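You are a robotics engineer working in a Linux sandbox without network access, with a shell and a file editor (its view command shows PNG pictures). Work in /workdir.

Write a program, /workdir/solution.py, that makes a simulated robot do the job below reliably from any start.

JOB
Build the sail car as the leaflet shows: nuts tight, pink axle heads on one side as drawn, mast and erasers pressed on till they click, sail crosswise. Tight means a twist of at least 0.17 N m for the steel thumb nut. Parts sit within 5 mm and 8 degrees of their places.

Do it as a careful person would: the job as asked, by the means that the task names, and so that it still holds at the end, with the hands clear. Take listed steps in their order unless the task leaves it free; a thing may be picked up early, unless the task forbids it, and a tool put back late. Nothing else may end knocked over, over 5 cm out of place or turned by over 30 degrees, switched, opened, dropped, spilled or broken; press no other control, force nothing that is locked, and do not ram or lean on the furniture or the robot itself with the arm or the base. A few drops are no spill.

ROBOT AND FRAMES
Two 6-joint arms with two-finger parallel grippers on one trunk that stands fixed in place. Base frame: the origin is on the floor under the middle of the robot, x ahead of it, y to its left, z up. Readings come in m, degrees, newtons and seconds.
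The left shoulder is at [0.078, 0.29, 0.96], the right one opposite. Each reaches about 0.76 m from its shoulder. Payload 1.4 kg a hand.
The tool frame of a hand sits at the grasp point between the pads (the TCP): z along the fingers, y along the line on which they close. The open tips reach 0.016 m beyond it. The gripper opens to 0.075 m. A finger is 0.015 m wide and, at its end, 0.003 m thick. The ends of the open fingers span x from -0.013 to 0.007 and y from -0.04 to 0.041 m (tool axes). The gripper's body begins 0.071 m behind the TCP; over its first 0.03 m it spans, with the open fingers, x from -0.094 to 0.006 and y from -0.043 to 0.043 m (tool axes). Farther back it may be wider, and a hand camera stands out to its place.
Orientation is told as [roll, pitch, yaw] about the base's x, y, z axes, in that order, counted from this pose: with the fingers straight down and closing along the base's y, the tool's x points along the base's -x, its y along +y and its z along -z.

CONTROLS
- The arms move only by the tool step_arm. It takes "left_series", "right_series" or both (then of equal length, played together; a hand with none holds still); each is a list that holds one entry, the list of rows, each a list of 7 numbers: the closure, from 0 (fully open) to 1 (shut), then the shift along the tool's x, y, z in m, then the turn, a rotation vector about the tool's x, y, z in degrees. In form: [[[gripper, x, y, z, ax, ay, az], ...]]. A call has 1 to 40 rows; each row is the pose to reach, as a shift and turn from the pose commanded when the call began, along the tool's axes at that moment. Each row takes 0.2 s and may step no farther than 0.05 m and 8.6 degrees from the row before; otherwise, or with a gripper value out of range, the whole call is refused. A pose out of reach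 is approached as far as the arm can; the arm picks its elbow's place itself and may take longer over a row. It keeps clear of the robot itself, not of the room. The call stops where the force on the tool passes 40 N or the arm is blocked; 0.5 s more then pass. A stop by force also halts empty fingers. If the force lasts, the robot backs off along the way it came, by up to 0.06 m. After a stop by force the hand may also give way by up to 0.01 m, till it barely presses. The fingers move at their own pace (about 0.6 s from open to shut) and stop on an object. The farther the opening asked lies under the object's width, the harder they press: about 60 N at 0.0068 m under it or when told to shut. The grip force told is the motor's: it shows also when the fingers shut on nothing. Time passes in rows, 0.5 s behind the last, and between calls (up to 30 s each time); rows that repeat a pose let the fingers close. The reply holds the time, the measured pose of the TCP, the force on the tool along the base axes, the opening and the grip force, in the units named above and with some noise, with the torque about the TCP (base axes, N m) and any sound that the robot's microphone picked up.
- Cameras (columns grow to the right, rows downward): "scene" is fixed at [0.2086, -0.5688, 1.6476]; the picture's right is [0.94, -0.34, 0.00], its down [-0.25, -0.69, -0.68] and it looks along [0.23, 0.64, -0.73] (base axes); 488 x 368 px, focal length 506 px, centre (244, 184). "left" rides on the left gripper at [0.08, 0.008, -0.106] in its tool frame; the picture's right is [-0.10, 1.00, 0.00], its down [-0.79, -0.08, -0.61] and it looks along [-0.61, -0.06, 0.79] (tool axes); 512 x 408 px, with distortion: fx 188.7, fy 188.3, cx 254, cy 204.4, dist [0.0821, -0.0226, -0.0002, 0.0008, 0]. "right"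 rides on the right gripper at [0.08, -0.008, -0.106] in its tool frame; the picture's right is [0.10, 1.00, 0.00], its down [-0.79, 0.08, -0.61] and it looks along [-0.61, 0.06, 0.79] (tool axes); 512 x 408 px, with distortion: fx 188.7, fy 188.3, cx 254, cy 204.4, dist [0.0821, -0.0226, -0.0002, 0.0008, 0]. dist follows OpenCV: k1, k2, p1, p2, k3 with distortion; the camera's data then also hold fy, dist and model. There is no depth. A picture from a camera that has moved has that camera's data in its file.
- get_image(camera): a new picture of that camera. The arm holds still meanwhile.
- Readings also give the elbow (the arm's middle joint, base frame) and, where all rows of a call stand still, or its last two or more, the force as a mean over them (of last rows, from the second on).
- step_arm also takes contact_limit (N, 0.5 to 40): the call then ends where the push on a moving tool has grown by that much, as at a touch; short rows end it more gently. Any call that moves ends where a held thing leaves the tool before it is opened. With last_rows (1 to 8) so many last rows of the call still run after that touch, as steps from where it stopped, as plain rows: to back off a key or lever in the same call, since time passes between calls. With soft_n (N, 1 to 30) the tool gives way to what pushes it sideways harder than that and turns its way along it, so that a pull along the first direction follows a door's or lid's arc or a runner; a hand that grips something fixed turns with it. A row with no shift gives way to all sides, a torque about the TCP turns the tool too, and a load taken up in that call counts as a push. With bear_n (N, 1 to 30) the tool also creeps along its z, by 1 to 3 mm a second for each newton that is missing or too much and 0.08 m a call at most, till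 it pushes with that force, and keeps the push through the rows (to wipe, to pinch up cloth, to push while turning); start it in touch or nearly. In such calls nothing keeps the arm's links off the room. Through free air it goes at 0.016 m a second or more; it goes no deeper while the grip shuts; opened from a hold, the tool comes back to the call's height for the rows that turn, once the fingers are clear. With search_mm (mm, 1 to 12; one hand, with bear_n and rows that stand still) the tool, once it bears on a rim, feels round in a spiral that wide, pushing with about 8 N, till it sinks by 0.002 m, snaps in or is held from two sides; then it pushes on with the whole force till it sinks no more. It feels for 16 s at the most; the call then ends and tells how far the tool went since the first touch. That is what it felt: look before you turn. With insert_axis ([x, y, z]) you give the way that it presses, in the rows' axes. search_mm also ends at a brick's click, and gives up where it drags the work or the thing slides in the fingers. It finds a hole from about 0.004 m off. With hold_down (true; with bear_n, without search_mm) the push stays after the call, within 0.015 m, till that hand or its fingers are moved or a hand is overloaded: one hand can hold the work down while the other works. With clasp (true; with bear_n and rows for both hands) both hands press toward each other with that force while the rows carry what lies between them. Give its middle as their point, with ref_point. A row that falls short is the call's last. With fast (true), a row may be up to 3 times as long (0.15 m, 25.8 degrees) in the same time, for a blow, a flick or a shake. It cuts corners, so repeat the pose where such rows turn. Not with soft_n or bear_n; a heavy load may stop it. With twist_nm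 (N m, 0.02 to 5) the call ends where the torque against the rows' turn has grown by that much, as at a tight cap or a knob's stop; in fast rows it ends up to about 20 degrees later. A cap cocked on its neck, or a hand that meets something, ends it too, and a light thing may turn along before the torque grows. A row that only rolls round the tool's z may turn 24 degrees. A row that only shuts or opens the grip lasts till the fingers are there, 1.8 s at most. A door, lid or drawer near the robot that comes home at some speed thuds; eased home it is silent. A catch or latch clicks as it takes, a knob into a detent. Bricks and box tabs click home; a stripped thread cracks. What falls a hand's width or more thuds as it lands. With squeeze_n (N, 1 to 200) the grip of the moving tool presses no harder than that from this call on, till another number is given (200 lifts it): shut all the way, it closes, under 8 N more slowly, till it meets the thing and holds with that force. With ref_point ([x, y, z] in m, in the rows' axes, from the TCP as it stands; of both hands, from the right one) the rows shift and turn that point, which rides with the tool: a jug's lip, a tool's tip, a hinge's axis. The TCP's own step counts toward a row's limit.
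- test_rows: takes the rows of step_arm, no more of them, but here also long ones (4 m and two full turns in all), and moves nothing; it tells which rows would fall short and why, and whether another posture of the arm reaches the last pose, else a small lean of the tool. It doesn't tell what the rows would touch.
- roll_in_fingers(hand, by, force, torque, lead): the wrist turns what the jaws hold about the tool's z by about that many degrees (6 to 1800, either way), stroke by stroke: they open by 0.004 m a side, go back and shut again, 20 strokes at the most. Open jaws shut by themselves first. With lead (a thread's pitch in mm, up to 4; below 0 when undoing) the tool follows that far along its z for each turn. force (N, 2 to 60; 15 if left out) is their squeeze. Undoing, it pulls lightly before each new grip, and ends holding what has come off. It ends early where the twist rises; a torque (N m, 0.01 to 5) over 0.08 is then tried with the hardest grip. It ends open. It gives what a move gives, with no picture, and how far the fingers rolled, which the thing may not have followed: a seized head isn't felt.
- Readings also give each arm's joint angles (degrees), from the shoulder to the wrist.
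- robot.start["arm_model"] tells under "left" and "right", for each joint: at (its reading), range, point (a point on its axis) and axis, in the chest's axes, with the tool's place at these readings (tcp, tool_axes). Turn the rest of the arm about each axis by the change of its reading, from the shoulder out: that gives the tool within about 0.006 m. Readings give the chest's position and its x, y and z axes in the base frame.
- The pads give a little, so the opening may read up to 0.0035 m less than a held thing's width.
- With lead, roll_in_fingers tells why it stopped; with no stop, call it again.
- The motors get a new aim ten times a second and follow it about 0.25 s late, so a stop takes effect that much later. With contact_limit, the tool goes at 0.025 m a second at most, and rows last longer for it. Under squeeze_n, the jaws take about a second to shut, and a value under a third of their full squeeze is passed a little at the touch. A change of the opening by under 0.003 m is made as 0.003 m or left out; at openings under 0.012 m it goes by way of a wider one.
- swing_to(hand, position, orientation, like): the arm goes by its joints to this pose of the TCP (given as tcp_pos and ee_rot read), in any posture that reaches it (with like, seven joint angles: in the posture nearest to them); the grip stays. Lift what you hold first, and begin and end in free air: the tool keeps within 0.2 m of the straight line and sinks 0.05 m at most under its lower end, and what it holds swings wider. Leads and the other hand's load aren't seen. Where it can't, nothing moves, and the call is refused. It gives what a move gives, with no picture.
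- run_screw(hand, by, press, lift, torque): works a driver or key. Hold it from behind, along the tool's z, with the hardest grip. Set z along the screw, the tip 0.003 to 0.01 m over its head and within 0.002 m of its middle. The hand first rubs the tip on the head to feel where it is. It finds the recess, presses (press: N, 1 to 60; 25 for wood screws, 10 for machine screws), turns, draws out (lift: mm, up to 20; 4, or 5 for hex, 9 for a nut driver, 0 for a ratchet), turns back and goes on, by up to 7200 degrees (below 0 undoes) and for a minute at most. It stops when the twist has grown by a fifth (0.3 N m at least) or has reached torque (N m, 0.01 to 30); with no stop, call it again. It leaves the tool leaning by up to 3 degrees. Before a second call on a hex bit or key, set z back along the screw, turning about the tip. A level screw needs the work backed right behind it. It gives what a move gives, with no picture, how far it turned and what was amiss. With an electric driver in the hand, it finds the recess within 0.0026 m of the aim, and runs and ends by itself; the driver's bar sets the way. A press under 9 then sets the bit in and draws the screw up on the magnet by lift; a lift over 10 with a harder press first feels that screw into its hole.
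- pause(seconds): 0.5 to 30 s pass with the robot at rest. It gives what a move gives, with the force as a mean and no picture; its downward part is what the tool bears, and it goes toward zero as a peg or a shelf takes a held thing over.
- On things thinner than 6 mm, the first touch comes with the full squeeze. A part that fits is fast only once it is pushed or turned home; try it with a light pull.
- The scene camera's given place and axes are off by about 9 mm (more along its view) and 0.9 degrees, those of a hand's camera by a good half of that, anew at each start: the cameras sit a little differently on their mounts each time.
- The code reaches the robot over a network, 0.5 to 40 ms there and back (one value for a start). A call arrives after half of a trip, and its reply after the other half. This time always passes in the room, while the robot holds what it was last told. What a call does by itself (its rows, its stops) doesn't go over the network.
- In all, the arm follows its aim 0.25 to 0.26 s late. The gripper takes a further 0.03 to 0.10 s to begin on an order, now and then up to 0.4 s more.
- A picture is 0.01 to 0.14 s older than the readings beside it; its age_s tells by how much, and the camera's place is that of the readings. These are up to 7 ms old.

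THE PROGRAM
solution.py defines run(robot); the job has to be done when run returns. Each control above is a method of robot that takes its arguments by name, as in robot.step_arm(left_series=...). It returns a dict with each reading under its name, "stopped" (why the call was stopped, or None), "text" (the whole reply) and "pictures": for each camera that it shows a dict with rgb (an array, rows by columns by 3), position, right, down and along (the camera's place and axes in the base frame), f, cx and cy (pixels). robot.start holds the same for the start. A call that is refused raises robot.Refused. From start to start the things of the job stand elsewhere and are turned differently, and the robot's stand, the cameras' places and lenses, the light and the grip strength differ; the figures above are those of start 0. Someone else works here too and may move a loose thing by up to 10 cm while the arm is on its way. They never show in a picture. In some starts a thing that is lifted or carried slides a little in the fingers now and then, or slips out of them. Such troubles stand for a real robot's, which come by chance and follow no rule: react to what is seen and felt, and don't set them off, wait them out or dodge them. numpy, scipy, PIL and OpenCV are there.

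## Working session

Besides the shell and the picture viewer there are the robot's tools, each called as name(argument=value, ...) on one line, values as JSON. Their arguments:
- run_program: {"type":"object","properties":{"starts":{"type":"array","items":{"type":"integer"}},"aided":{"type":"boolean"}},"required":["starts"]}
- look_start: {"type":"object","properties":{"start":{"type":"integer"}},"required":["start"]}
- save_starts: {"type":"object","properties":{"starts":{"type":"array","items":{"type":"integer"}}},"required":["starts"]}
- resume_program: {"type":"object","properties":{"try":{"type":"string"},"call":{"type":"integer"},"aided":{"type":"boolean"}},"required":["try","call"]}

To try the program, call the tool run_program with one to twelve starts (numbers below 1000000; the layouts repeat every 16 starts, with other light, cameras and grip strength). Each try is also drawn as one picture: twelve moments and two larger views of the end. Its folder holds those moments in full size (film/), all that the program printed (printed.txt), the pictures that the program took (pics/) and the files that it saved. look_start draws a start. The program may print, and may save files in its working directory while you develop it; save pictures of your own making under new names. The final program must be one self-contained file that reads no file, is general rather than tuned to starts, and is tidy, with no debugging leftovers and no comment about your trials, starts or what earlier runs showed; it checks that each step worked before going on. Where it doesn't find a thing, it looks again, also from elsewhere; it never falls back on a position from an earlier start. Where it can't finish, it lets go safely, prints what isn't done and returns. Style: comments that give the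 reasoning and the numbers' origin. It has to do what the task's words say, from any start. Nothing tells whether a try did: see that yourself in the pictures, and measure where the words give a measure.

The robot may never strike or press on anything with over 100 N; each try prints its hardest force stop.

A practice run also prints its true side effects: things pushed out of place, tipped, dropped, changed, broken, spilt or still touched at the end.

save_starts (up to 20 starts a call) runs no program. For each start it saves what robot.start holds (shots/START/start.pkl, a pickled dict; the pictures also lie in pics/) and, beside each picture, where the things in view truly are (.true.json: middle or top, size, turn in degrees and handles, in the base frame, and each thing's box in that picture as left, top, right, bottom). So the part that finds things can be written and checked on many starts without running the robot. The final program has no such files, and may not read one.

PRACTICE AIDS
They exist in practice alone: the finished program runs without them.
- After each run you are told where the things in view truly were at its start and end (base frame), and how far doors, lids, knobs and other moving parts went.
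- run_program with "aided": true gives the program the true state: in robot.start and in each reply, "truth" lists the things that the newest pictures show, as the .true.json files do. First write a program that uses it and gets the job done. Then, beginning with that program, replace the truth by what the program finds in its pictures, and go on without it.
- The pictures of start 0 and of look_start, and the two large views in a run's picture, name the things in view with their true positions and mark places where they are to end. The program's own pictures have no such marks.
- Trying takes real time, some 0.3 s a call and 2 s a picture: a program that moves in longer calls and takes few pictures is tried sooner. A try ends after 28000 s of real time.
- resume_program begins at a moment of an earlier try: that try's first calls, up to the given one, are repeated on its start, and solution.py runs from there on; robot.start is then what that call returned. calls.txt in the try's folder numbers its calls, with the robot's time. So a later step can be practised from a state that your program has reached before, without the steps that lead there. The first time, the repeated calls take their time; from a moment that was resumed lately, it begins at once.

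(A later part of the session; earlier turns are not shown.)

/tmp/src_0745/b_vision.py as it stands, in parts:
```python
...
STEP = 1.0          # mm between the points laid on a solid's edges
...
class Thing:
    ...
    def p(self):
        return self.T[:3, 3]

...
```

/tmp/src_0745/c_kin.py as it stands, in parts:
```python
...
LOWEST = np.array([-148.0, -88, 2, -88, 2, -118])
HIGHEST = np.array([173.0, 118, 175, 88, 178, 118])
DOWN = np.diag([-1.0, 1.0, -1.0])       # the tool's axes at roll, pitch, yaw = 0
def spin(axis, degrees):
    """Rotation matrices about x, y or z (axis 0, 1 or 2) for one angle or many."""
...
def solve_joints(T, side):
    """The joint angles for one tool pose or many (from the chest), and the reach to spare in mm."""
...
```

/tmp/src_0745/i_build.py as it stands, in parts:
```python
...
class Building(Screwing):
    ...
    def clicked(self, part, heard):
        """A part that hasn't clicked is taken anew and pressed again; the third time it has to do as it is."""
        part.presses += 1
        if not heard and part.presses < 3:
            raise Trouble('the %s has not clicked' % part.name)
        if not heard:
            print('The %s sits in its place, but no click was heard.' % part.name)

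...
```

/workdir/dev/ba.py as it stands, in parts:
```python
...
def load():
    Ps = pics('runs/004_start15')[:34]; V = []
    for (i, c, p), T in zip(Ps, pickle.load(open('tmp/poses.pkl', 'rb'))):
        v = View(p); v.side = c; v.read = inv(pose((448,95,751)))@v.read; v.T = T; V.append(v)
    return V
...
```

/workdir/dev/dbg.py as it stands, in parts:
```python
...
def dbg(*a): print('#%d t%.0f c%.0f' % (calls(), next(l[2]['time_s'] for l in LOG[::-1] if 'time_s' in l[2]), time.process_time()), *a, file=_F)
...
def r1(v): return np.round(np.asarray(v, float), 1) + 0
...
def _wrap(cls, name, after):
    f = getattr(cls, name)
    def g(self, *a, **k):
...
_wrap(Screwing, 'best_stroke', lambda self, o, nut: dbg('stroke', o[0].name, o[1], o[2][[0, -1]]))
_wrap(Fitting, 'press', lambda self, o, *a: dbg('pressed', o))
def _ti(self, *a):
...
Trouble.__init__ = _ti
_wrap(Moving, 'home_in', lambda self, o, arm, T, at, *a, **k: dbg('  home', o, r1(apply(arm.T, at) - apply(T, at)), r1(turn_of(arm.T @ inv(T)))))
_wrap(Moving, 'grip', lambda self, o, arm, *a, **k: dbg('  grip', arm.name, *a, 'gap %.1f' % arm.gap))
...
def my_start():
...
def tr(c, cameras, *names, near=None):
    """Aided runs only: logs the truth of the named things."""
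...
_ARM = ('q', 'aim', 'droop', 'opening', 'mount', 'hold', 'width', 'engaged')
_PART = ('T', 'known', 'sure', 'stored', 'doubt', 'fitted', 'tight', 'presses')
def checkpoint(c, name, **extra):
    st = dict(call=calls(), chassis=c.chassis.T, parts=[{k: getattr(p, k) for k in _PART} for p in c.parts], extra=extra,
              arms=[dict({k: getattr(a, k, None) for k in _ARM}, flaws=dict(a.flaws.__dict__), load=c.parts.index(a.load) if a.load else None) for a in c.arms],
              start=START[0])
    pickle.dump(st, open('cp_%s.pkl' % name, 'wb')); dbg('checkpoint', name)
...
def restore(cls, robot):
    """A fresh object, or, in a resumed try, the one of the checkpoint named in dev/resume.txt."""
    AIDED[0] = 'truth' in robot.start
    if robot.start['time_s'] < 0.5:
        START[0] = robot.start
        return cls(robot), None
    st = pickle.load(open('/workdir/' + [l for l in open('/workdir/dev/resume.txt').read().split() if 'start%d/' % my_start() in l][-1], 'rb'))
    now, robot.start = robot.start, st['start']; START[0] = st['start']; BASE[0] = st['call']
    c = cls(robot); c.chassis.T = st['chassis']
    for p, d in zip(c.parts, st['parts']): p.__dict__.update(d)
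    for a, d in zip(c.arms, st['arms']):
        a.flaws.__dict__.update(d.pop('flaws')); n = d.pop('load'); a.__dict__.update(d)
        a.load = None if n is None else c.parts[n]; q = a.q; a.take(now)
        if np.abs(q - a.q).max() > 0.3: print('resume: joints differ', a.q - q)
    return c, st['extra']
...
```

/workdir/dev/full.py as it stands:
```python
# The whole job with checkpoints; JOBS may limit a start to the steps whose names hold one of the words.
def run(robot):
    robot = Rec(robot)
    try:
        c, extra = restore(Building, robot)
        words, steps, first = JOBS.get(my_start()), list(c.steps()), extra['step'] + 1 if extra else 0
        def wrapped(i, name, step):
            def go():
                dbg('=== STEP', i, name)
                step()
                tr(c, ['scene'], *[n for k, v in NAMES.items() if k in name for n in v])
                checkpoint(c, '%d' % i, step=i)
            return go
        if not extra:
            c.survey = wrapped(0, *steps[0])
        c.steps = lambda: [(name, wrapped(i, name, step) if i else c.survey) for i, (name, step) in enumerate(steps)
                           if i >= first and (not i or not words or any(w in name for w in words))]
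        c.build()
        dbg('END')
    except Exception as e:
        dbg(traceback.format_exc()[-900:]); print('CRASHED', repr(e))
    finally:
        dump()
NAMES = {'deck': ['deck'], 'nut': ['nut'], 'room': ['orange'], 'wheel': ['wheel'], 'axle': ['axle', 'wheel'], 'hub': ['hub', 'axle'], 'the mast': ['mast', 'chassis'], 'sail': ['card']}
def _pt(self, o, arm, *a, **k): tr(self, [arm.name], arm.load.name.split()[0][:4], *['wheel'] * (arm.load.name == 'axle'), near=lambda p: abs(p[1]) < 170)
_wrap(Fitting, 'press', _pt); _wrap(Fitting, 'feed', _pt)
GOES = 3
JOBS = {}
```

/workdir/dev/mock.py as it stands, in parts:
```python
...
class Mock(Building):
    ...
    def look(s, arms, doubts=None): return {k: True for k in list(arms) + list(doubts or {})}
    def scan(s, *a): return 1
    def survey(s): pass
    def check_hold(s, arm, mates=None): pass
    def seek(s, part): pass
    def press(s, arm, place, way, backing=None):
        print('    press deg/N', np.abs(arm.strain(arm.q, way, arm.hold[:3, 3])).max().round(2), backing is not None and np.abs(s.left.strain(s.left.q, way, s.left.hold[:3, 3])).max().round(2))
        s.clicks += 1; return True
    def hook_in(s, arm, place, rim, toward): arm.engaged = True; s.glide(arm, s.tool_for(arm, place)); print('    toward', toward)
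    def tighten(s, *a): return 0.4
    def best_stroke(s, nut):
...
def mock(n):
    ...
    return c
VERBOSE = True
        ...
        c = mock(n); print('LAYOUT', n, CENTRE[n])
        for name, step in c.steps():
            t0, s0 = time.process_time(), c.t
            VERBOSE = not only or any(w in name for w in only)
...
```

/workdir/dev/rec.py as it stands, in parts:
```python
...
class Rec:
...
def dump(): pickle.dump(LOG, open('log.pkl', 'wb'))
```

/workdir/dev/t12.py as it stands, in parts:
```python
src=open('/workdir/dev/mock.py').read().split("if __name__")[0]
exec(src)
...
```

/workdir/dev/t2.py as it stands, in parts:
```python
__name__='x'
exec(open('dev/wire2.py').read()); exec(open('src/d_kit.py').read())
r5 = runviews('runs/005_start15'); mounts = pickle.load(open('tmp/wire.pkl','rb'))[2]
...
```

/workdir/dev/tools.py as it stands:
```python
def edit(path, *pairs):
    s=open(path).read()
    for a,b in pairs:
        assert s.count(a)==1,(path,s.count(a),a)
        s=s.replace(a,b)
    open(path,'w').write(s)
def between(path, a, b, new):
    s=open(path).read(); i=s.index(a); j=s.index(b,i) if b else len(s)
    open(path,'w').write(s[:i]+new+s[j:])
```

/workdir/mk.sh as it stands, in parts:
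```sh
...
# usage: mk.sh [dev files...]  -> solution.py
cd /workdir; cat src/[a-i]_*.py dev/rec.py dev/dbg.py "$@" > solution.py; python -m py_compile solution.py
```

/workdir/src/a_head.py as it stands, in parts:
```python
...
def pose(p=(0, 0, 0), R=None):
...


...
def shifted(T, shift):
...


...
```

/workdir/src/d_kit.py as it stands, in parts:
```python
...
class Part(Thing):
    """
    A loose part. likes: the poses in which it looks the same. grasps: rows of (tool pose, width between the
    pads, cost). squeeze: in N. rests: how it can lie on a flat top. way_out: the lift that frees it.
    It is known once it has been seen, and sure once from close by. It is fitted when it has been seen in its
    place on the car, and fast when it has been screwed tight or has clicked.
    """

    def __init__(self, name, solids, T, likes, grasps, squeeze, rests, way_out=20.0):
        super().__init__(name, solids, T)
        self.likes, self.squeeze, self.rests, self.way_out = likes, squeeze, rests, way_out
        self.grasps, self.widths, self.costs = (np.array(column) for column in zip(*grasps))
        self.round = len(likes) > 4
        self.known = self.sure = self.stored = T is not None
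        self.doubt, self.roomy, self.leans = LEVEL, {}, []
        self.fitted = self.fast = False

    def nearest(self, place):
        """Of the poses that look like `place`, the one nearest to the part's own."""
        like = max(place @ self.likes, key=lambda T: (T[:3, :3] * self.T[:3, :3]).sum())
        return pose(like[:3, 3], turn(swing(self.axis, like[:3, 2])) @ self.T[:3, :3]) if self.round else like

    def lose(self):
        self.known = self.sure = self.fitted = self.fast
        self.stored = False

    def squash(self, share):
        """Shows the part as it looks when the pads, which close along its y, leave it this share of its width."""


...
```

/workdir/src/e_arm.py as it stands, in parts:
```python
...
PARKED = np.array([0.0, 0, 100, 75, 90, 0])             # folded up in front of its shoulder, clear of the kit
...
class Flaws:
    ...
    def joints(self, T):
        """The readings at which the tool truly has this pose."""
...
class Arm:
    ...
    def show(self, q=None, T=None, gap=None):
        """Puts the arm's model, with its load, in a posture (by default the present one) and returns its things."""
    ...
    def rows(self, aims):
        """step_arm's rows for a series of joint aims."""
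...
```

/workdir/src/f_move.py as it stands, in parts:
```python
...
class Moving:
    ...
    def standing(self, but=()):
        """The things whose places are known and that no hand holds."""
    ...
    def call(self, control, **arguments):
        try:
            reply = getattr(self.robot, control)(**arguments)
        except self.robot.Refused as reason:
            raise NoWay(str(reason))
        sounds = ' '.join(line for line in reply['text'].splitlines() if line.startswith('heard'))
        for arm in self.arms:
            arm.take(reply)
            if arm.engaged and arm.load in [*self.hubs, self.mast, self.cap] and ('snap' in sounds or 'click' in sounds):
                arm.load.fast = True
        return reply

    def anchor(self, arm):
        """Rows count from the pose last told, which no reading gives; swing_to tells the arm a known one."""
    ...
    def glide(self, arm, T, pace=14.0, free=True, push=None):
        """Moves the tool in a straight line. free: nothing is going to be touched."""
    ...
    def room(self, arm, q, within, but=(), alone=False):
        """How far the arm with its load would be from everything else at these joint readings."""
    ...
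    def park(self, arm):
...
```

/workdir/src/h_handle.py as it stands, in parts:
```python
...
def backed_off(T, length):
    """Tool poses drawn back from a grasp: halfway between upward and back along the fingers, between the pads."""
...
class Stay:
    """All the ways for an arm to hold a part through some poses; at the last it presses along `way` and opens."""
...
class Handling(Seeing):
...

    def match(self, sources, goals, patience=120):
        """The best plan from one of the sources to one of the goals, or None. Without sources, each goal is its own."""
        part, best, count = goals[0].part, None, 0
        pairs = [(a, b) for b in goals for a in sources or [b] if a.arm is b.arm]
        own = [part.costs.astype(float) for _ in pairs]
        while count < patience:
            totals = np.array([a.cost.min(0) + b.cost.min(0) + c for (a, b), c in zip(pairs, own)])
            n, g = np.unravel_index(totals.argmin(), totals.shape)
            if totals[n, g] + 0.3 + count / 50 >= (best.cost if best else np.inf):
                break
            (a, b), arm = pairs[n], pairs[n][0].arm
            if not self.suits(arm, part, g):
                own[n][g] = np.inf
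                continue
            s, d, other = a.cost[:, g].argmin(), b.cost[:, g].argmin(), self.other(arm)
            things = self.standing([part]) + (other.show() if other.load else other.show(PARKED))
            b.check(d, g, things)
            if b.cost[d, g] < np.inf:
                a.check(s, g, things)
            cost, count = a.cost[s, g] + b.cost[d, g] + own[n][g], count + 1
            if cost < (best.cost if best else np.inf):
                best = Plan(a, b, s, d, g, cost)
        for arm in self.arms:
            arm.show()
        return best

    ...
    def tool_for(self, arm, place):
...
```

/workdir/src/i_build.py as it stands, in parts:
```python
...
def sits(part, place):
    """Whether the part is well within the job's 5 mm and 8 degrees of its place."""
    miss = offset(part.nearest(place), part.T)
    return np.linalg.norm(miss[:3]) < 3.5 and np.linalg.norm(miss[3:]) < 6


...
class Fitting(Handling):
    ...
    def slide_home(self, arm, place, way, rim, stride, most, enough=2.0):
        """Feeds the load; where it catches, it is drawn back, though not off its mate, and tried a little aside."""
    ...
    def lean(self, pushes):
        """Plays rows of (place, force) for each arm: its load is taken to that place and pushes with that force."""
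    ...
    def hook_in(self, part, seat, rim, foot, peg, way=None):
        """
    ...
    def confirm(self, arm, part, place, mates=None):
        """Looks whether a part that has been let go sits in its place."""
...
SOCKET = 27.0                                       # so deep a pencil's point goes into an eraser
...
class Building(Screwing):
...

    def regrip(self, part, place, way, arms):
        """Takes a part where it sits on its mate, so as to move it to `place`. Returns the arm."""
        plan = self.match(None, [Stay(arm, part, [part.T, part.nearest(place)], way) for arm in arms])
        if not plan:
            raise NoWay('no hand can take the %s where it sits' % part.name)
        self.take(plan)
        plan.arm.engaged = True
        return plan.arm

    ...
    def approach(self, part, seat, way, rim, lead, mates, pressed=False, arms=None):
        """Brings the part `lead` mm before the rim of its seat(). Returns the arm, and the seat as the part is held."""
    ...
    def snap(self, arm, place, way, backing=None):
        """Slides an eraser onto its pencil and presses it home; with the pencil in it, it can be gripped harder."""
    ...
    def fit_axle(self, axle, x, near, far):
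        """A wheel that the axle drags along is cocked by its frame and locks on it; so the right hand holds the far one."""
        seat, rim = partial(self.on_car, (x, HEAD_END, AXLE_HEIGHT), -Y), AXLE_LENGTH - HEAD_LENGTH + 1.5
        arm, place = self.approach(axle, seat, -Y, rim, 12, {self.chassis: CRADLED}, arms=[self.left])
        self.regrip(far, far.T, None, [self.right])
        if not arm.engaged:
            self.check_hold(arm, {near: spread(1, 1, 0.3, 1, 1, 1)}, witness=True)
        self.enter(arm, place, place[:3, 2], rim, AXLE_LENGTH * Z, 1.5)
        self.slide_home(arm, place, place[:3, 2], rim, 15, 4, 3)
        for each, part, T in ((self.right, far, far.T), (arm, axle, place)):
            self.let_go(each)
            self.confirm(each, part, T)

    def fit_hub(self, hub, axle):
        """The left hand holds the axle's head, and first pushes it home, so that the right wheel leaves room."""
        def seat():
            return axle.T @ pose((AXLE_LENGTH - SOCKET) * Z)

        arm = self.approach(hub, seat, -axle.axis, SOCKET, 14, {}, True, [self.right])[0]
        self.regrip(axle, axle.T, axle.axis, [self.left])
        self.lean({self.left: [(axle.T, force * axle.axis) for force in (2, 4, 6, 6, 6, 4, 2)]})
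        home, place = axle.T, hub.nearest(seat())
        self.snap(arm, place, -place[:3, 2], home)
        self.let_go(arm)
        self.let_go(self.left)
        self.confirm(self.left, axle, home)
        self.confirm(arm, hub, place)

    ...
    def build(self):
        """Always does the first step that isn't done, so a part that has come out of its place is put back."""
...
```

```bash
cd /workdir; cat > /tmp/ed3.py <<'E'
import sys; sys.path.insert(0,'/workdir/dev')
from tools import *
P='src/i_build.py'
edit(P,("np.linalg.norm(miss[3:]) < 6\n","np.linalg.norm(miss[3:5]) < 6\n"),
("""        self.slide_home(arm, place, place[:3, 2], rim, 15, 4, 3)
""","""        near.fast = far.fast = True
        self.slide_home(arm, place, place[:3, 2], rim, 15, 4, 3)
"""),
("""        self.snap(arm, place, -place[:3, 2], home)
""","""        self.snap(arm, place, -place[:3, 2], home)
        axle.fast = hub.fast
"""))
edit('src/d_kit.py',("and fast when it has been screwed tight or has clicked.","and fast when it can't come off: screwed tight, clicked home or on its axle."))
M='dev/mock.py'
edit(M,("    def scan(s, *a): return 1\n","    def scan(s, arms, part, *a): return {part: 1}\n"),
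("    def check_hold(s, arm, mates=None): pass\n",""),
("        s.clicks += 1; return True\n","        arm.load.fast = True\n"),
("    def hook_in(s, arm, place, rim, toward): arm.engaged = True; s.glide(arm, s.tool_for(arm, place)); print('    toward', toward)\n",
 "    def lean(s, pushes):\n        for arm, rows in pushes.items(): s.glide(arm, s.tool_for(arm, shifted(rows[-1][0], -4 * Z * (rows[-1][1][2] == -3))))\n"),
("        for name, step in c.steps():\n","        for name, done, step in c.steps():\n            if done: continue\n"))
D='dev/dbg.py'
edit(D,("'fitted', 'tight', 'presses')","'fitted', 'fast')"),
("dbg('pressed', o))","dbg('pressed', a[0].load.fast))"),
("dbg('  home', o, r1(","dbg('  home', r1("),
("    c = cls(robot); c.chassis.T = st['chassis']\n","    c = cls(robot); c.chassis.T = st['chassis']; c.lanes_tried = st.get('lanes', False)\n"),
("extra=extra,\n","extra=extra, lanes=c.lanes_tried,\n"))
open('dev/full.py','w').write('''# The whole job with checkpoints; JOBS may limit a start to the steps whose names hold one of the words.
def run(robot):
    robot = Rec(robot)
    try:
        if JOBS.get(my_start()) == 'probe': return probe(robot)
        c, extra = restore(Building, robot)
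        words, attempt, steps = JOBS.get(my_start()), c.attempt, c.steps
        c.steps = lambda: [(name, done or bool(i and words and not any(w in name for w in words)), step) for i, (name, done, step) in enumerate(steps())]
        def go(name, step, troubled, n):
            i = [s[0] for s in steps()].index(name)
            dbg('=== STEP', i, name, 'go', n)
            bad = attempt(name, step, troubled, n)
            tr(c, ['scene'], *[n for k, v in NAMES.items() if k in name for n in v])
            if not bad: checkpoint(c, '%d' % i, step=i)
            return bad
        c.attempt = go
        c.build()
        dbg('END')
    except Exception as e:
        dbg(traceback.format_exc()[-900:]); print('CRASHED', repr(e))
    finally:
        dump()
NAMES = {'deck': ['deck'], 'nut': ['nut'], 'room': ['orange'], 'wheel': ['wheel'], 'axle': ['axle', 'wheel'], 'hub': ['hub', 'axle'], 'the mast': ['mast', 'chassis'], 'sail': ['card']}
def _pt(self, o, arm, *a, **k): tr(self, [arm.name], arm.load.name.split()[0][:4], *['wheel'] * (arm.load.name == 'axle'), *['axle'] * ('hub' in arm.load.name), near=lambda p: abs(p[1]) < 170)
_wrap(Fitting, 'press', _pt); _wrap(Fitting, 'feed', _pt)
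def probe(robot):
    """Where does the robot refuse to go near its body? Rows in toward the chest, with random tool orientations."""
    c, out, rng = Building(robot), [], np.random.default_rng(0)
    for arm in c.arms: c.anchor(arm)
    for n in range(700):
        arm = c.arms[n % 2]
        while True:
            R = spin(2, rng.uniform(-120, 120)) @ spin(0, rng.normal() * 25) @ spin(1, -rng.uniform(-30, 80)) @ spin(2, rng.uniform(-110, 110)) @ DOWN
            y, z = arm.side * rng.uniform(-150, 400), rng.uniform(-215, -120)
            T = np.array([pose((x, y, z), R) for x in np.arange(450, 200, -10.0)])
            q, spare = solve_joints(T, arm.side)
            ok = (spare > 5) & (q > LOWEST - 5).all(1) & (q < HIGHEST + 5).all(1)
            if ok[:10].all(): break
        k = len(ok) if ok.all() else ok.argmin()
        aims = list(np.linspace(arm.aim, q[0], 9)[1:-1]) + list(q[:k])
        try: text = robot.test_rows(**{arm.name + '_series': [arm.rows(aims)]})['text']
        except robot.Refused as e: text = 'REFUSED ' + str(e)
        out.append((arm.side, np.array(aims), text))
    pickle.dump(out, open('probe.pkl', 'wb'))
GOES = 4
CAR = ['deck', 'room', 'wheel', 'axle', 'hub']
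TOP = ['deck', 'nut', 'mast', 'sail']
JOBS = {32: CAR, 33: CAR, 36: CAR, 37: CAR, 40: CAR, 46: CAR, 34: TOP, 38: TOP, 43: TOP, 45: TOP, 44: TOP, 35: 'probe'}
''')
E
python /tmp/ed3.py; timeout 500 python dev/mock.py "[4,14]" 2>&1 | cut -c1-200
```

```text
LAYOUT 4 (0.498, -0.005)
  finding the kit cpu 0.0 sim 0
    deck right cost 4.9 src z[ 0.    0.34 -0.94] dst z[ 0.34  0.   -0.94] at [ 0.  0. 36.] q[ 35.  58.  58.  47. 101.  34.] g [-4.  0. 14.]
  the deck cpu 0.8 sim 19
    nut left cost 1.1 src z[ 0.26 -0.22 -0.94] dst z[ 0.26 -0.22 -0.94] at [-28.   0.  53.] q[37. 51. 69. 40. 89. -3.] g [-3.  0. 13.]
    stroke right 10 210
  the rear nut cpu 1.2 sim 106
    nut right cost 1.3 src z[ 0.37  0.21 -0.91] dst z[ 0.37  0.21 -0.91] at [28.  0. 53.] q[32. 56. 60. 39. 91.  2.] g [-4.  0. 13.]
    stroke right 35 130
  the front nut cpu 1.3 sim 120
    mast eraser left cost 1.3 src z[ 0.31 -0.14 -0.94] dst z[ 0.3  -0.17 -0.94] at [-104.  -99.    8.] q[52. 54. 73. 34. 97. 21.] g [12.  0. 23.]
  making room cpu 1.4 sim 17
    wheel left cost 0.4 src z[ 0.17  0.   -0.98] dst z[ 0.5   0.   -0.87] at [58. 48. 26.] q[ 30.  55.  66.  32. 105.  27.] g [-1. 30.  0.]
  the left front wheel cpu 0.4 sim 16
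    wheel left cost 0.1 src z[ 0.17  0.   -0.98] dst z[ 0.17  0.   -0.98] at [-58.  48.  26.] q[33. 49. 74. 49. 95. 33.] g [ 1. 30.  0.]
  the left rear wheel cpu 0.3 sim 16
    wheel right cost 0.5 src z[ 0.  0. -1.] dst z[ 0.5   0.   -0.87] at [ 58. -48.  26.] q[ 30.  53.  70.  30. 104.  26.] g [ 1. 30.  0.]
  the right front wheel cpu 0.4 sim 19
    wheel right cost 0.1 src z[ 0.  0. -1.] dst z[ 0.17  0.   -0.98] at [-58. -48.  26.] q[32. 48. 77. 47. 95. 32.] g [ 1. 30.  0.]
  the right rear wheel cpu 0.4 sim 15
    axle left cost 3.4 src z[-0.26 -0.64 -0.72] dst z[ 0.26 -0.64 -0.72] at [-58.  71.  26.] q[ 27.  31. 123. -10.  63. -62.] g [-9.  0.  1.]
    wheel right cost 0.1 src z[ 0.17  0.   -0.99] dst z[ 0.17  0.   -0.99] at [-58. -48.  26.] q[32. 48. 76. 48. 95. 32.] g [ 1. 30.  0.]
  the rear axle cpu 0.8 sim 41
    axle left cost 3.1 src z[ 0.26 -0.64 -0.72] dst z[ 0.38 -0.64 -0.66] at [58. 71. 26.] q[ 21.  46. 100.  -8.  63. -69.] g [-9.  0.  1.]
    wheel right cost 0.5 src z[ 0.49  0.   -0.87] dst z[ 0.49  0.   -0.87] at [ 58. -48.  26.] q[ 29.  54.  68.  32. 104.  26.] g [-1. 30.  0.]
  the front axle cpu 0.9 sim 40
    hub eraser right cost 10.9 src z[-0.    0.64 -0.77] dst z[ 0.01  0.64 -0.77] at [-58. -61.  26.] q[ 11.  45. 107.  18.  51. 105.] g [-12.   0.  17.]
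    axle left cost 17.8 src z[ 0.59 -0.64 -0.49] dst z[ 0.59 -0.64 -0.49] at [-58.  71.  26.] q[ 33.  39. 143. -62.  77. -69.] g [-9.  0.  1.]
    press deg/N 0.62 0.88
  the rear hub eraser cpu 1.7 sim 36
    hub eraser right cost 9.9 src z[-0.    0.5  -0.87] dst z[ 0.44  0.5  -0.75] at [ 58. -61.  26.] q[ 12.  49. 101.  -5.  67. 101.] g [-13.   0.  20.]
    axle left cost 17.5 src z[ 0.   -0.64 -0.77] dst z[ 0.   -0.64 -0.77] at [58. 71. 26.] q[ 11.  67.  61.  42.  51. 104.] g [7. 0. 1.]
    press deg/N 0.76 0.59
  the front hub eraser cpu 1.1 sim 34
    mast right cost 4.6 src z[ 0.63  0.11 -0.77] dst z[ 0.56  0.32 -0.77] at [102.   0.  17.] q[28. 58. 55. 27. 89. -1.] g [-3.  0. 82.]
    press deg/N 0.71 False
  the mast cpu 1.9 sim 21
    sail right cost 8.4 src z[ 0.26  0.72 -0.64] dst z[ 0.26  0.72 -0.64] at [103.   0.  77.] q[ 21.  58.  46.  38.  55. -36.] g [-2. -6. 75.]
  the sail cpu 0.7 sim 28
    mast eraser right cost 4.7 src z[ 0.56 -0.32 -0.77] dst z[ 0.66  0.38 -0.64] at [103.   0. 152.] q[28. 43. 70. 17. 89. -1.] g [-10.   0.  19.]
    press deg/N 0.94 False
  the mast eraser cpu 1.5 sim 23
total cpu 15 sim 551
LAYOUT 14 (0.448, 0.145)
  finding the kit cpu 0.0 sim 0
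    deck left cost 3.6 src z[-0.   -0.17 -0.98] dst z[ 0.17  0.   -0.98] at [ 0.  0. 36.] q[21. 41. 90. 40. 94. 21.] g [-1.  0. 13.]
  the deck cpu 0.5 sim 20
    nut left cost 0.1 src z[ 0.  0. -1.] dst z[ 0.  0. -1.] at [-28.   0.  53.] q[23. 44. 82. 54. 90.  3.] g [ 1.  0. 12.]
    stroke left 0 230
  the rear nut cpu 1.2 sim 97
    nut right cost 4.1 src z[ 0.06  0.12 -0.99] dst z[ 0.45  0.54 -0.71] at [28.  0. 53.] q[46. 54. 74.  8. 87. -3.] g [-6.  0.  9.]
    stroke left 0 220
  the front nut cpu 1.9 sim 111
    wheel left cost 0.0 src z[ 0.  0. -1.] dst z[ 0.17  0.   -0.98] at [58. 48. 26.] q[13. 49. 74. 47. 92. 13.] g [ 1. 30.  0.]
  the left front wheel cpu 0.3 sim 16
    wheel left cost 0.0 src z[ 0.  0. -1.] dst z[-0.17  0.   -0.98] at [-58.  48.  26.] q[15. 45. 84. 60. 87. 15.] g [ 1. 30.  0.]
  the left rear wheel cpu 0.3 sim 17
    wheel left cost 0.2 src z[ 0.34  0.   -0.94] dst z[ 0.34  0.   -0.94] at [ 58. -48.  26.] q[26. 46. 80. 36. 99. 24.] g [ 1. 30.  0.]
  the right front wheel cpu 0.3 sim 17
    wheel left cost 0.4 src z[ 0.64  0.   -0.77] dst z[ 0.  0. -1.] at [-58. -48.  26.] q[28. 43. 87. 51. 90. 28.] g [ 1. 30.  0.]
  the right rear wheel cpu 0.4 sim 16
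    axle left cost 3.4 src z[ 0.17  0.   -0.98] dst z[ 0.34  0.   -0.94] at [-58.  71.  26.] q[ 10.  17. 140.   4.  93. 100.] g [10.  0.  8.]
    wheel right cost 0.9 src z[ 0.34  0.   -0.94] dst z[ 0.34  0.   -0.94] at [-58. -48.  26.] q[ 53.  56.  61.  50. 106.  51.] g [ 1. 30.  0.]
  the rear axle cpu 0.7 sim 39
    axle left cost 3.6 src z[ 0.34  0.   -0.94] dst z[ 0.64  0.   -0.77] at [58. 71. 26.] q[  8.  31. 131. -22.  95.  96.] g [10.  0.  8.]
  FAIL the front axle no free way for the right hand
  the front axle cpu 1.3 sim 0
    hub eraser right cost 10.9 src z[-0.    0.77 -0.64] dst z[ 0.41  0.77 -0.49] at [-58. -61.  26.] q[ 48.  39. 132. -51.  78. -54.] g [12.  0. 26.]
    axle left cost 16.5 src z[-0.   -0.64 -0.77] dst z[-0.   -0.64 -0.77] at [-58.  71.  26.] q[-10.  41. 116.  31.  51.  78.] g [7. 0. 1.]
    press deg/N 0.71 0.59
  the rear hub eraser cpu 1.3 sim 31
    hub eraser right cost 3.3 src z[-0.    0.34 -0.94] dst z[ 0.34  0.   -0.94] at [  18. -330.    8.] q[ 17.  35. 109.  17.  96.  16.] g [14.  0. 22.]
    hub eraser right cost 0.6 src z[ 0.34  0.   -0.94] dst z[ 0.34  0.   -0.94] at [  18. -130.    8.] q[ 41.  54.  73.  37. 103.  39.] g [12.  0. 23.]
    hub eraser right cost 1.2 src z[ 0.34  0.   -0.94] dst z[-0.17  0.3  -0.94] at [  -9. -114.    8.] q[ 37.  61.  59.  57.  70. -83.] g [12.  0. 23.]
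    hub eraser left cost 0.5 src z[ 0.09 -0.15 -0.98] dst z[ 0.09 -0.15 -0.98] at [  -9. -114.    8.] q[ 37.  58.  65.  47.  86. -23.] g [-11.   0.  17.]
    hub eraser left cost 0.7 src z[ 0.09 -0.15 -0.98] dst z[ 0.15  0.09 -0.98] at [-136. -139.    8.] q[ 45.  39. 101.  38. 100.  75.] g [-11.   0.  17.]
    hub eraser left cost 0.7 src z[-0.15 -0.09 -0.98] dst z[-0.09  0.15 -0.98] at [-129. -114.    8.] q[ 49.  58.  69.  62.  92. -11.] g [-11.   0.  19.]
  FAIL the front hub eraser no way to take the hub eraser to its place
  the front hub eraser cpu 12.3 sim 91
    mast left cost 4.3 src z[ 0.56 -0.32 -0.77] dst z[ 0.6  -0.22 -0.77] at [102.   0.  17.] q[17. 34. 97.  9. 88. -2.] g [-3.  0. 82.]
    press deg/N 0.7 False
  the mast cpu 1.1 sim 17
    sail left cost 3.9 src z[ 0.16 -0.89 -0.42] dst z[ 0.16 -0.89 -0.42] at [102.   0.  77.] q[  2.  42.  80.  34.  28. -63.] g [ 1. -7. 73.]
  the sail cpu 1.2 sim 26
    mast eraser left cost 12.2 src z[ 0.46 -0.48 -0.75] dst z[ 0.49  0.59 -0.64] at [102.   0. 152.] q[ 37.  51.  65.  60. 140. -95.] g [13.  0. 24.]
    press deg/N 0.96 False
  the mast eraser cpu 2.0 sim 19
total cpu 40 sim 515
```

```bash
cd /workdir; cat > dev/t13.py <<'E'
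import sys; sys.argv=sys.argv[:1]; __name__='x'
exec(open('/workdir/dev/mock.py').read())
c=mock(14); VERBOSE=False
for name,done,step in c.steps():
    if done or 'nut' in name: continue
    try: step()
    except Trouble as t:
        print(name,t); break
r,l=c.right,c.left
print(r.q,l.q, l.T, c.room(r,r.q,50), r.load)
far=c.wheels[2]
plan=c.match(None,[Stay(r,far,[far.T,far.T],None)])
T=backed_off(far.T@plan.like@plan.grasp,35); q=r.flaws.joints(T); print(plan.cost,q,T,c.room(r,q,50), c.room(r,q,50,alone=True))
for s in np.linspace(0,1,11): print(s, c.room(r,r.q+s*(q-r.q),50),c.room(r,r.q+s*(q-r.q),50,alone=True))
E
timeout 200 python dev/t13.py
```

```text
the front axle no free way for the right hand
[ 53.31  52.73  58.43  56.15 106.14  51.64] [ 11.37   8.09 139.32  13.42  94.14 100.7 ] [[  0.    -0.94   0.34 -73.38]
 [ -1.     0.     0.01  60.16]
 [ -0.01  -0.34  -0.94  69.46]
 [  0.     0.     0.     1.  ]] -10.6449560172384 None
4.031928696246675 [ 49.15  57.17  57.83  35.83 119.42  41.36] [[ -0.76   0.     0.65  30.19]
 [  0.     1.     0.   -47.5 ]
 [ -0.65  -0.    -0.76  83.35]
 [  0.     0.     0.     1.  ]] 11.267094469330406 20.12953792857359
0.0 -10.6449560172384 27.98940849967841
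0.1 -4.80336559984922 21.599614668315155
0.2 1.0782063811436888 17.43015615206643
0.30000000000000004 -1.1380750772492716 16.92135490453272
0.4 -5.921028976923651 20.35644953324358
0.5 -7.655953604406619 21.822513016451538
0.6000000000000001 -6.383515082731696 21.007948707399038
0.7000000000000001 -2.725374905058173 20.51583079592541
0.8 2.8200131167275178 20.34114877142143
0.9 7.759653472080071 20.430624781148225
1.0 11.267094469330406 20.12953792857359
```

```bash
cd /workdir; cat > /tmp/ed4.py <<'E'
import sys; sys.path.insert(0,'/workdir/dev')
from tools import *
P='src/i_build.py'
edit(P,("""    def regrip(self, part, place, way, arms):
        \"\"\"Takes a part where it sits on its mate, so as to move it to `place`. Returns the arm.\"\"\"
        plan = self.match(None, [Stay(arm, part, [part.T, part.nearest(place)], way) for arm in arms])
""","""    def regrip(self, part, place, way, arms, beside=None):
        \"\"\"
        Takes a part where it sits on its mate, so as to move it to `place`, and returns the arm.
        beside: the place that the other hand's load is going to meanwhile.
        \"\"\"
        other, reserved = self.other(arms[0]), []
        if beside is not None:
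            reserved = [copy.copy(thing) for thing in other.show(other.flaws.joints(self.tool_for(other, beside)))[:-1]]
        plan = self.match(None, [Stay(arm, part, [part.T, part.nearest(place)], way) for arm in arms], 120, reserved)
"""),
("self.regrip(far, far.T, None, [self.right])","self.regrip(far, far.T, None, [self.right], place)"),
("""            self.confirm(each, part, T)
""","""            self.confirm(each, part, T)
            self.park(self.right)
"""),
("""        arm = self.approach(hub, seat, -axle.axis, SOCKET, 14, {}, True, [self.right])[0]
        self.regrip(axle, axle.T, axle.axis, [self.left])
""","""        arm, place = self.approach(hub, seat, -axle.axis, SOCKET, 14, {}, True, [self.right])
        self.regrip(axle, axle.T, axle.axis, [self.left], place)
"""))
edit('src/h_handle.py',("def match(self, sources, goals, patience=120):","def match(self, sources, goals, patience=120, reserved=()):"),
("things = self.standing([part]) + (other.show() if other.load else other.show(PARKED))","things = [*self.standing([part]), *reserved, *(other.show() if other.load else other.show(PARKED))]"))
E
python /tmp/ed4.py; timeout 560 python dev/mock.py "[14,0,1,4,5,6,8]" axle,hub 2>&1 | grep -v "press\|cpu.*sim [0-9]*$" | cut -c1-150 | sed 's/src z\[[^]]*\]//; s/at \[[^]]*\]//'
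```

```text
LAYOUT 14 (0.448, 0.145)
    stroke left 0 230
    stroke left 0 220
    axle left cost 3.4  dst z[ 0.34  0.   -0.94]  q[ 10.  17. 140.   4.  93. 100.] g [10.  0.  8.]
  FAIL the rear axle no hand can take the wheel where it sits
    axle left cost 3.6  dst z[ 0.64  0.   -0.77]  q[  8.  31. 131. -22.  95.  96.] g [10.  0.  8.]
  FAIL the front axle no hand can take the wheel where it sits
    hub eraser right cost 3.7  dst z[-0.34  0.   -0.94]  q[25. 55. 79. 64. 82. 24.] g [-13.   0.  21.]
    hub eraser right cost 0.5  dst z[-0.17  0.   -0.98]  q[27. 46. 93. 50. 85. 27.] g [-11.   0.  19.]
    hub eraser right cost 0.5  dst z[-0.15 -0.09 -0.98]  q[33. 49. 87. 54. 89.  3.] g [-11.   0.  19.]
    hub eraser right cost 0.4  dst z[-0.15 -0.09 -0.98]  q[33. 49. 87. 54. 89.  3.] g [-11.   0.  19.]
    hub eraser right cost 0.8  dst z[ 0.    0.5  -0.87]  q[ 37.  56.  71.  34.  66. -49.] g [-12.   0.  
    hub eraser left cost 0.6  dst z[ 0.09 -0.15 -0.98]  q[ 44.  36. 107.  27.  87. -16.] g [11.  0. 21.]
  FAIL the rear hub eraser no way to take the hub eraser to its place
    hub eraser right cost 3.3  dst z[ 0.3   0.17 -0.94]  q[ 16.  35. 110.  16.  85. -13.] g [14.  0. 22.
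    hub eraser right cost 1.1  dst z[-0. -0. -1.]  q[ 39.  34. 112.  34.  90. -81.] g [10.  0. 20.]
    hub eraser left cost 0.4  dst z[ 0.3  -0.17 -0.94]  q[37. 48. 85. 27. 92.  6.] g [-12.   0.  15.]
    hub eraser left cost 0.6  dst z[ 0.15  0.09 -0.98]  q[35. 58. 65. 52. 99. 65.] g [-11.   0.  17.]
    hub eraser right cost 0.5  dst z[ 0.17  0.3  -0.94]  q[ 39.  54.  73.  34.  83. -20.] g [-12.   0.  
    hub eraser left cost 0.9  dst z[ 0.17  0.   -0.98]  q[35. 56. 69. 47. 96. 34.] g [11.  0. 21.]
  FAIL the front hub eraser no way to take the hub eraser to its place
LAYOUT 0 (0.498, 0.095)
    stroke left 0 230
    stroke left 10 210
    axle left cost 4.3  dst z[ 0.34  0.   -0.94]  q[ 17.  26. 124.  10.  96. 106.] g [10.  0.  8.]
  FAIL the rear axle no hand can take the wheel where it sits
    axle left cost 3.7  dst z[ 0.34  0.   -0.94]  q[ 13.  45.  90.  25.  94. 102.] g [10.  0.  8.]
  FAIL the front axle no hand can take the wheel where it sits
    hub eraser right cost 3.9  dst z[ 0.5   0.   -0.87]  q[ 34.  49.  84.  21. 106.  31.] g [14.  0. 23.
    hub eraser right cost 0.5  dst z[ 0.3   0.17 -0.94]  q[31. 55. 73. 33. 90.  1.] g [12.  0. 23.]
    hub eraser right cost 0.5  dst z[ 0.34  0.   -0.94]  q[ 32.  56.  70.  37. 101.  31.] g [12.  0. 23.
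    hub eraser right cost 0.9  dst z[-0.17  0.3  -0.94]  q[ 35.  40.  99.  39.  70. -85.] g [12.  0. 23.
    hub eraser left cost 0.4  dst z[ 0.09 -0.15 -0.98]  q[ 48.  59.  64.  47.  88. -12.] g [-11.   0.  1
    hub eraser left cost 0.5  dst z[ 0.17  0.   -0.98]  q[46. 58. 65. 50. 97. 46.] g [-11.   0.  17.]
  FAIL the rear hub eraser no way to take the hub eraser to its place
    hub eraser right cost 4.2  dst z[ 0.43  0.25 -0.87]  q[31. 47. 89. 13. 91.  1.] g [14.  0. 23.]
    hub eraser right cost 0.4  dst z[ 0.3   0.17 -0.94]  q[31. 55. 73. 33. 90.  1.] g [12.  0. 23.]
    hub eraser right cost 0.5  dst z[ 0.34  0.   -0.94]  q[ 32.  56.  70.  37. 101.  31.] g [12.  0. 23.
    hub eraser right cost 0.6  dst z[ 0.17  0.3  -0.94]  q[ 30.  56.  70.  37.  80. -28.] g [12.  0. 23.
    hub eraser right cost 0.7  dst z[ 0.3  -0.17 -0.94]  q[ 26.  31. 115.  22. 106.  54.] g [12.  0. 23.
    hub eraser right cost 0.6  dst z[-0.17  0.   -0.98]  q[19. 52. 82. 56. 87. 19.] g [11.  0. 19.]
  FAIL the front hub eraser no way to take the hub eraser to its place
LAYOUT 1 (0.498, 0.045)
    stroke left 5 220
    stroke left 25 140
    axle left cost 5.2  dst z[-0.   -0.64 -0.77]  q[ 17.  38. 104.  25.  52. -69.] g [-9.  0.  1.]
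    wheel right cost 0.2  dst z[ 0.34  0.   -0.94]  q[ 40.  46.  80.  39. 103.  38.] g [ 1. 30.  0.]
    axle left cost 4.8  dst z[ 0.64  0.   -0.77]  q[ 21.  42. 110. -10. 103. 107.] g [10.  0.  8.]
    wheel right cost 9.4  dst z[ 0.49  0.   -0.87]  q[ 34.  63.  51.  41. 106.  30.] g [-3. 29.  0.]
    hub eraser right cost 10.8  dst z[ 0.    0.64 -0.77]  q[ 18.  46. 105.  14.  53. 113.] g [-12.   0.  17
    axle left cost 17.1  dst z[ 0.   -0.64 -0.77]  q[  7.  45. 107.  22.  50.  99.] g [7. 0. 1.]
    hub eraser right cost 10.6  dst z[ 0.44  0.5  -0.75]  q[ 18.  51.  97.  -5.  70. 107.] g [-13.   0.  20
    axle left cost 16.7  dst z[ 0.   -0.64 -0.77]  q[ 5. 67. 62. 47. 50. 97.] g [7. 0. 1.]
LAYOUT 4 (0.498, -0.005)
    stroke right 10 210
    stroke right 35 130
    axle left cost 3.4  dst z[ 0.26 -0.64 -0.72]  q[ 27.  31. 123. -10.  63. -62.] g [-9.  0.  1.]
    wheel right cost 0.1  dst z[ 0.17  0.   -0.99]  q[32. 48. 76. 48. 95. 32.] g [ 1. 30.  0.]
    axle left cost 3.1  dst z[ 0.38 -0.64 -0.66]  q[ 21.  46. 100.  -8.  63. -69.] g [-9.  0.  1.]
    wheel right cost 0.5  dst z[ 0.49  0.   -0.87]  q[ 29.  54.  68.  32. 104.  26.] g [-1. 30.  0.]
    hub eraser right cost 10.9  dst z[ 0.01  0.64 -0.77]  q[ 11.  45. 107.  18.  51. 105.] g [-12.   0.  17
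    axle left cost 17.8  dst z[ 0.59 -0.64 -0.49]  q[ 33.  39. 143. -62.  77. -69.] g [-9.  0.  1.]
    hub eraser right cost 9.9  dst z[ 0.44  0.5  -0.75]  q[ 12.  49. 101.  -5.  67. 101.] g [-13.   0.  20.
    axle left cost 17.5  dst z[ 0.   -0.64 -0.77]  q[ 11.  67.  61.  42.  51. 104.] g [7. 0. 1.]
LAYOUT 5 (0.448, 0.045)
    stroke left 0 230
    stroke left 5 220
    axle left cost 6.2  dst z[-0.15 -0.5  -0.85]  q[ 21.  37. 103.  38.  59. -66.] g [-9.  0. -1.]
    wheel right cost 0.6  dst z[ 0.17  0.   -0.99]  q[41. 46. 80. 47. 96. 41.] g [ 1. 30.  0.]
    axle left cost 4.7  dst z[ 0.75 -0.17 -0.63]  q[ 20.  40. 132. -42.  96. 103.] g [8. 0. 6.]
    wheel right cost 5.7  dst z[ 0.49  0.   -0.87]  q[ 37.  51.  73.  32. 107.  33.] g [-1. 30.  0.]
    hub eraser right cost 11.2  dst z[ 0.41  0.77 -0.49]  q[ 34.  33. 148. -59.  66. -62.] g [12.  0. 26.]
    axle left cost 16.9  dst z[-0.   -0.64 -0.77]  q[  8.  39. 121.  14.  50. 100.] g [7. 0. 1.]
    hub eraser right cost 11.0  dst z[ 0.44  0.5  -0.75]  q[ 21.  44. 112. -14.  72. 109.] g [-13.   0.  20
    axle left cost 16.7  dst z[ 0.01 -0.64 -0.77]  q[ 6. 56. 85. 34. 50. 97.] g [7. 0. 1.]
LAYOUT 6 (0.448, 0.095)
    stroke left 0 220
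    stroke left 0 230
    axle left cost 3.7  dst z[-0.34  0.   -0.94]  q[ 14.  46.  88.  65.  85. 103.] g [10.  0.  8.]
    wheel right cost 5.3  dst z[ 0.76  0.   -0.65]  q[ 58.  37. 108.   4. 130.  46.] g [-3. 29.  0.]
    axle left cost 3.9  dst z[ 0.34  0.   -0.94]  q[ 14.  37. 106.  18.  95. 104.] g [10.  0.  8.]
  FAIL the front axle no hand can take the wheel where it sits
    hub eraser right cost 11.0  dst z[ 0.22  0.77 -0.6 ]  q[ 37.  32. 130. -28.  61. -50.] g [12.  0. 26.]
    axle left cost 16.7  dst z[-0.   -0.64 -0.77]  q[ -1.  39. 120.  22.  50.  89.] g [7. 0. 1.]
    hub eraser right cost 6.0  dst z[-0.    0.17 -0.98]  q[28. 59. 64. 52. 81. 29.] g [-12.   0.  18.]
    hub eraser right cost 0.5  dst z[ 0.15  0.09 -0.98]  q[34. 55. 71. 44. 91.  4.] g [-11.   0.  17.]
    hub eraser right cost 0.4  dst z[ 0.15  0.09 -0.98]  q[34. 55. 71. 44. 91.  4.] g [-11.   0.  17.]
    hub eraser right cost 0.5  dst z[ 0.    0.17 -0.98]  q[ 46.  37. 105.  31.  83. -44.] g [-11.   0.  
    hub eraser right cost 0.5  dst z[ 0.15  0.09 -0.98]  q[34. 55. 71. 44. 91.  4.] g [-11.   0.  17.]
    hub eraser right cost 0.5  dst z[ 0.17  0.   -0.98]  q[33. 55. 71. 45. 95. 33.] g [-11.   0.  17.]
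  FAIL the front hub eraser no way to take the hub eraser to its place
LAYOUT 8 (0.448, -0.005)
    stroke right 0 220
    stroke right 10 210
    axle left cost 3.6  dst z[ 0.38 -0.64 -0.66]  q[ 33.  25. 142. -33.  71. -60.] g [-9.  0.  1.]
    wheel right cost 0.1  dst z[-0.01  0.   -1.  ]  q[33. 48. 77. 56. 90. 33.] g [ 1. 30.  0.]
    axle left cost 3.2  dst z[ 0.38 -0.64 -0.66]  q[ 24.  39. 115. -16.  64. -67.] g [-9.  0.  1.]
    wheel right cost 0.1  dst z[ 0.34  0.   -0.94]  q[ 30.  52.  70.  41. 100.  29.] g [ 1. 30.  0.]
    hub eraser right cost 8.7  dst z[-0.    0.64 -0.77]  q[ 13.  38. 121.  10.  51. 107.] g [-12.   0.  17.
    axle left cost 17.7  dst z[ 0.38 -0.64 -0.66]  q[ 33.  25. 142. -33.  71. -60.] g [-9.  0.  1.]
    hub eraser right cost 10.0  dst z[ 0.44  0.5  -0.75]  q[ 14.  42. 116. -14.  68. 103.] g [-13.   0.  20
    axle left cost 17.8  dst z[ 0.01 -0.64 -0.77]  q[ 12.  56.  84.  29.  51. 105.] g [7. 0. 1.]
```

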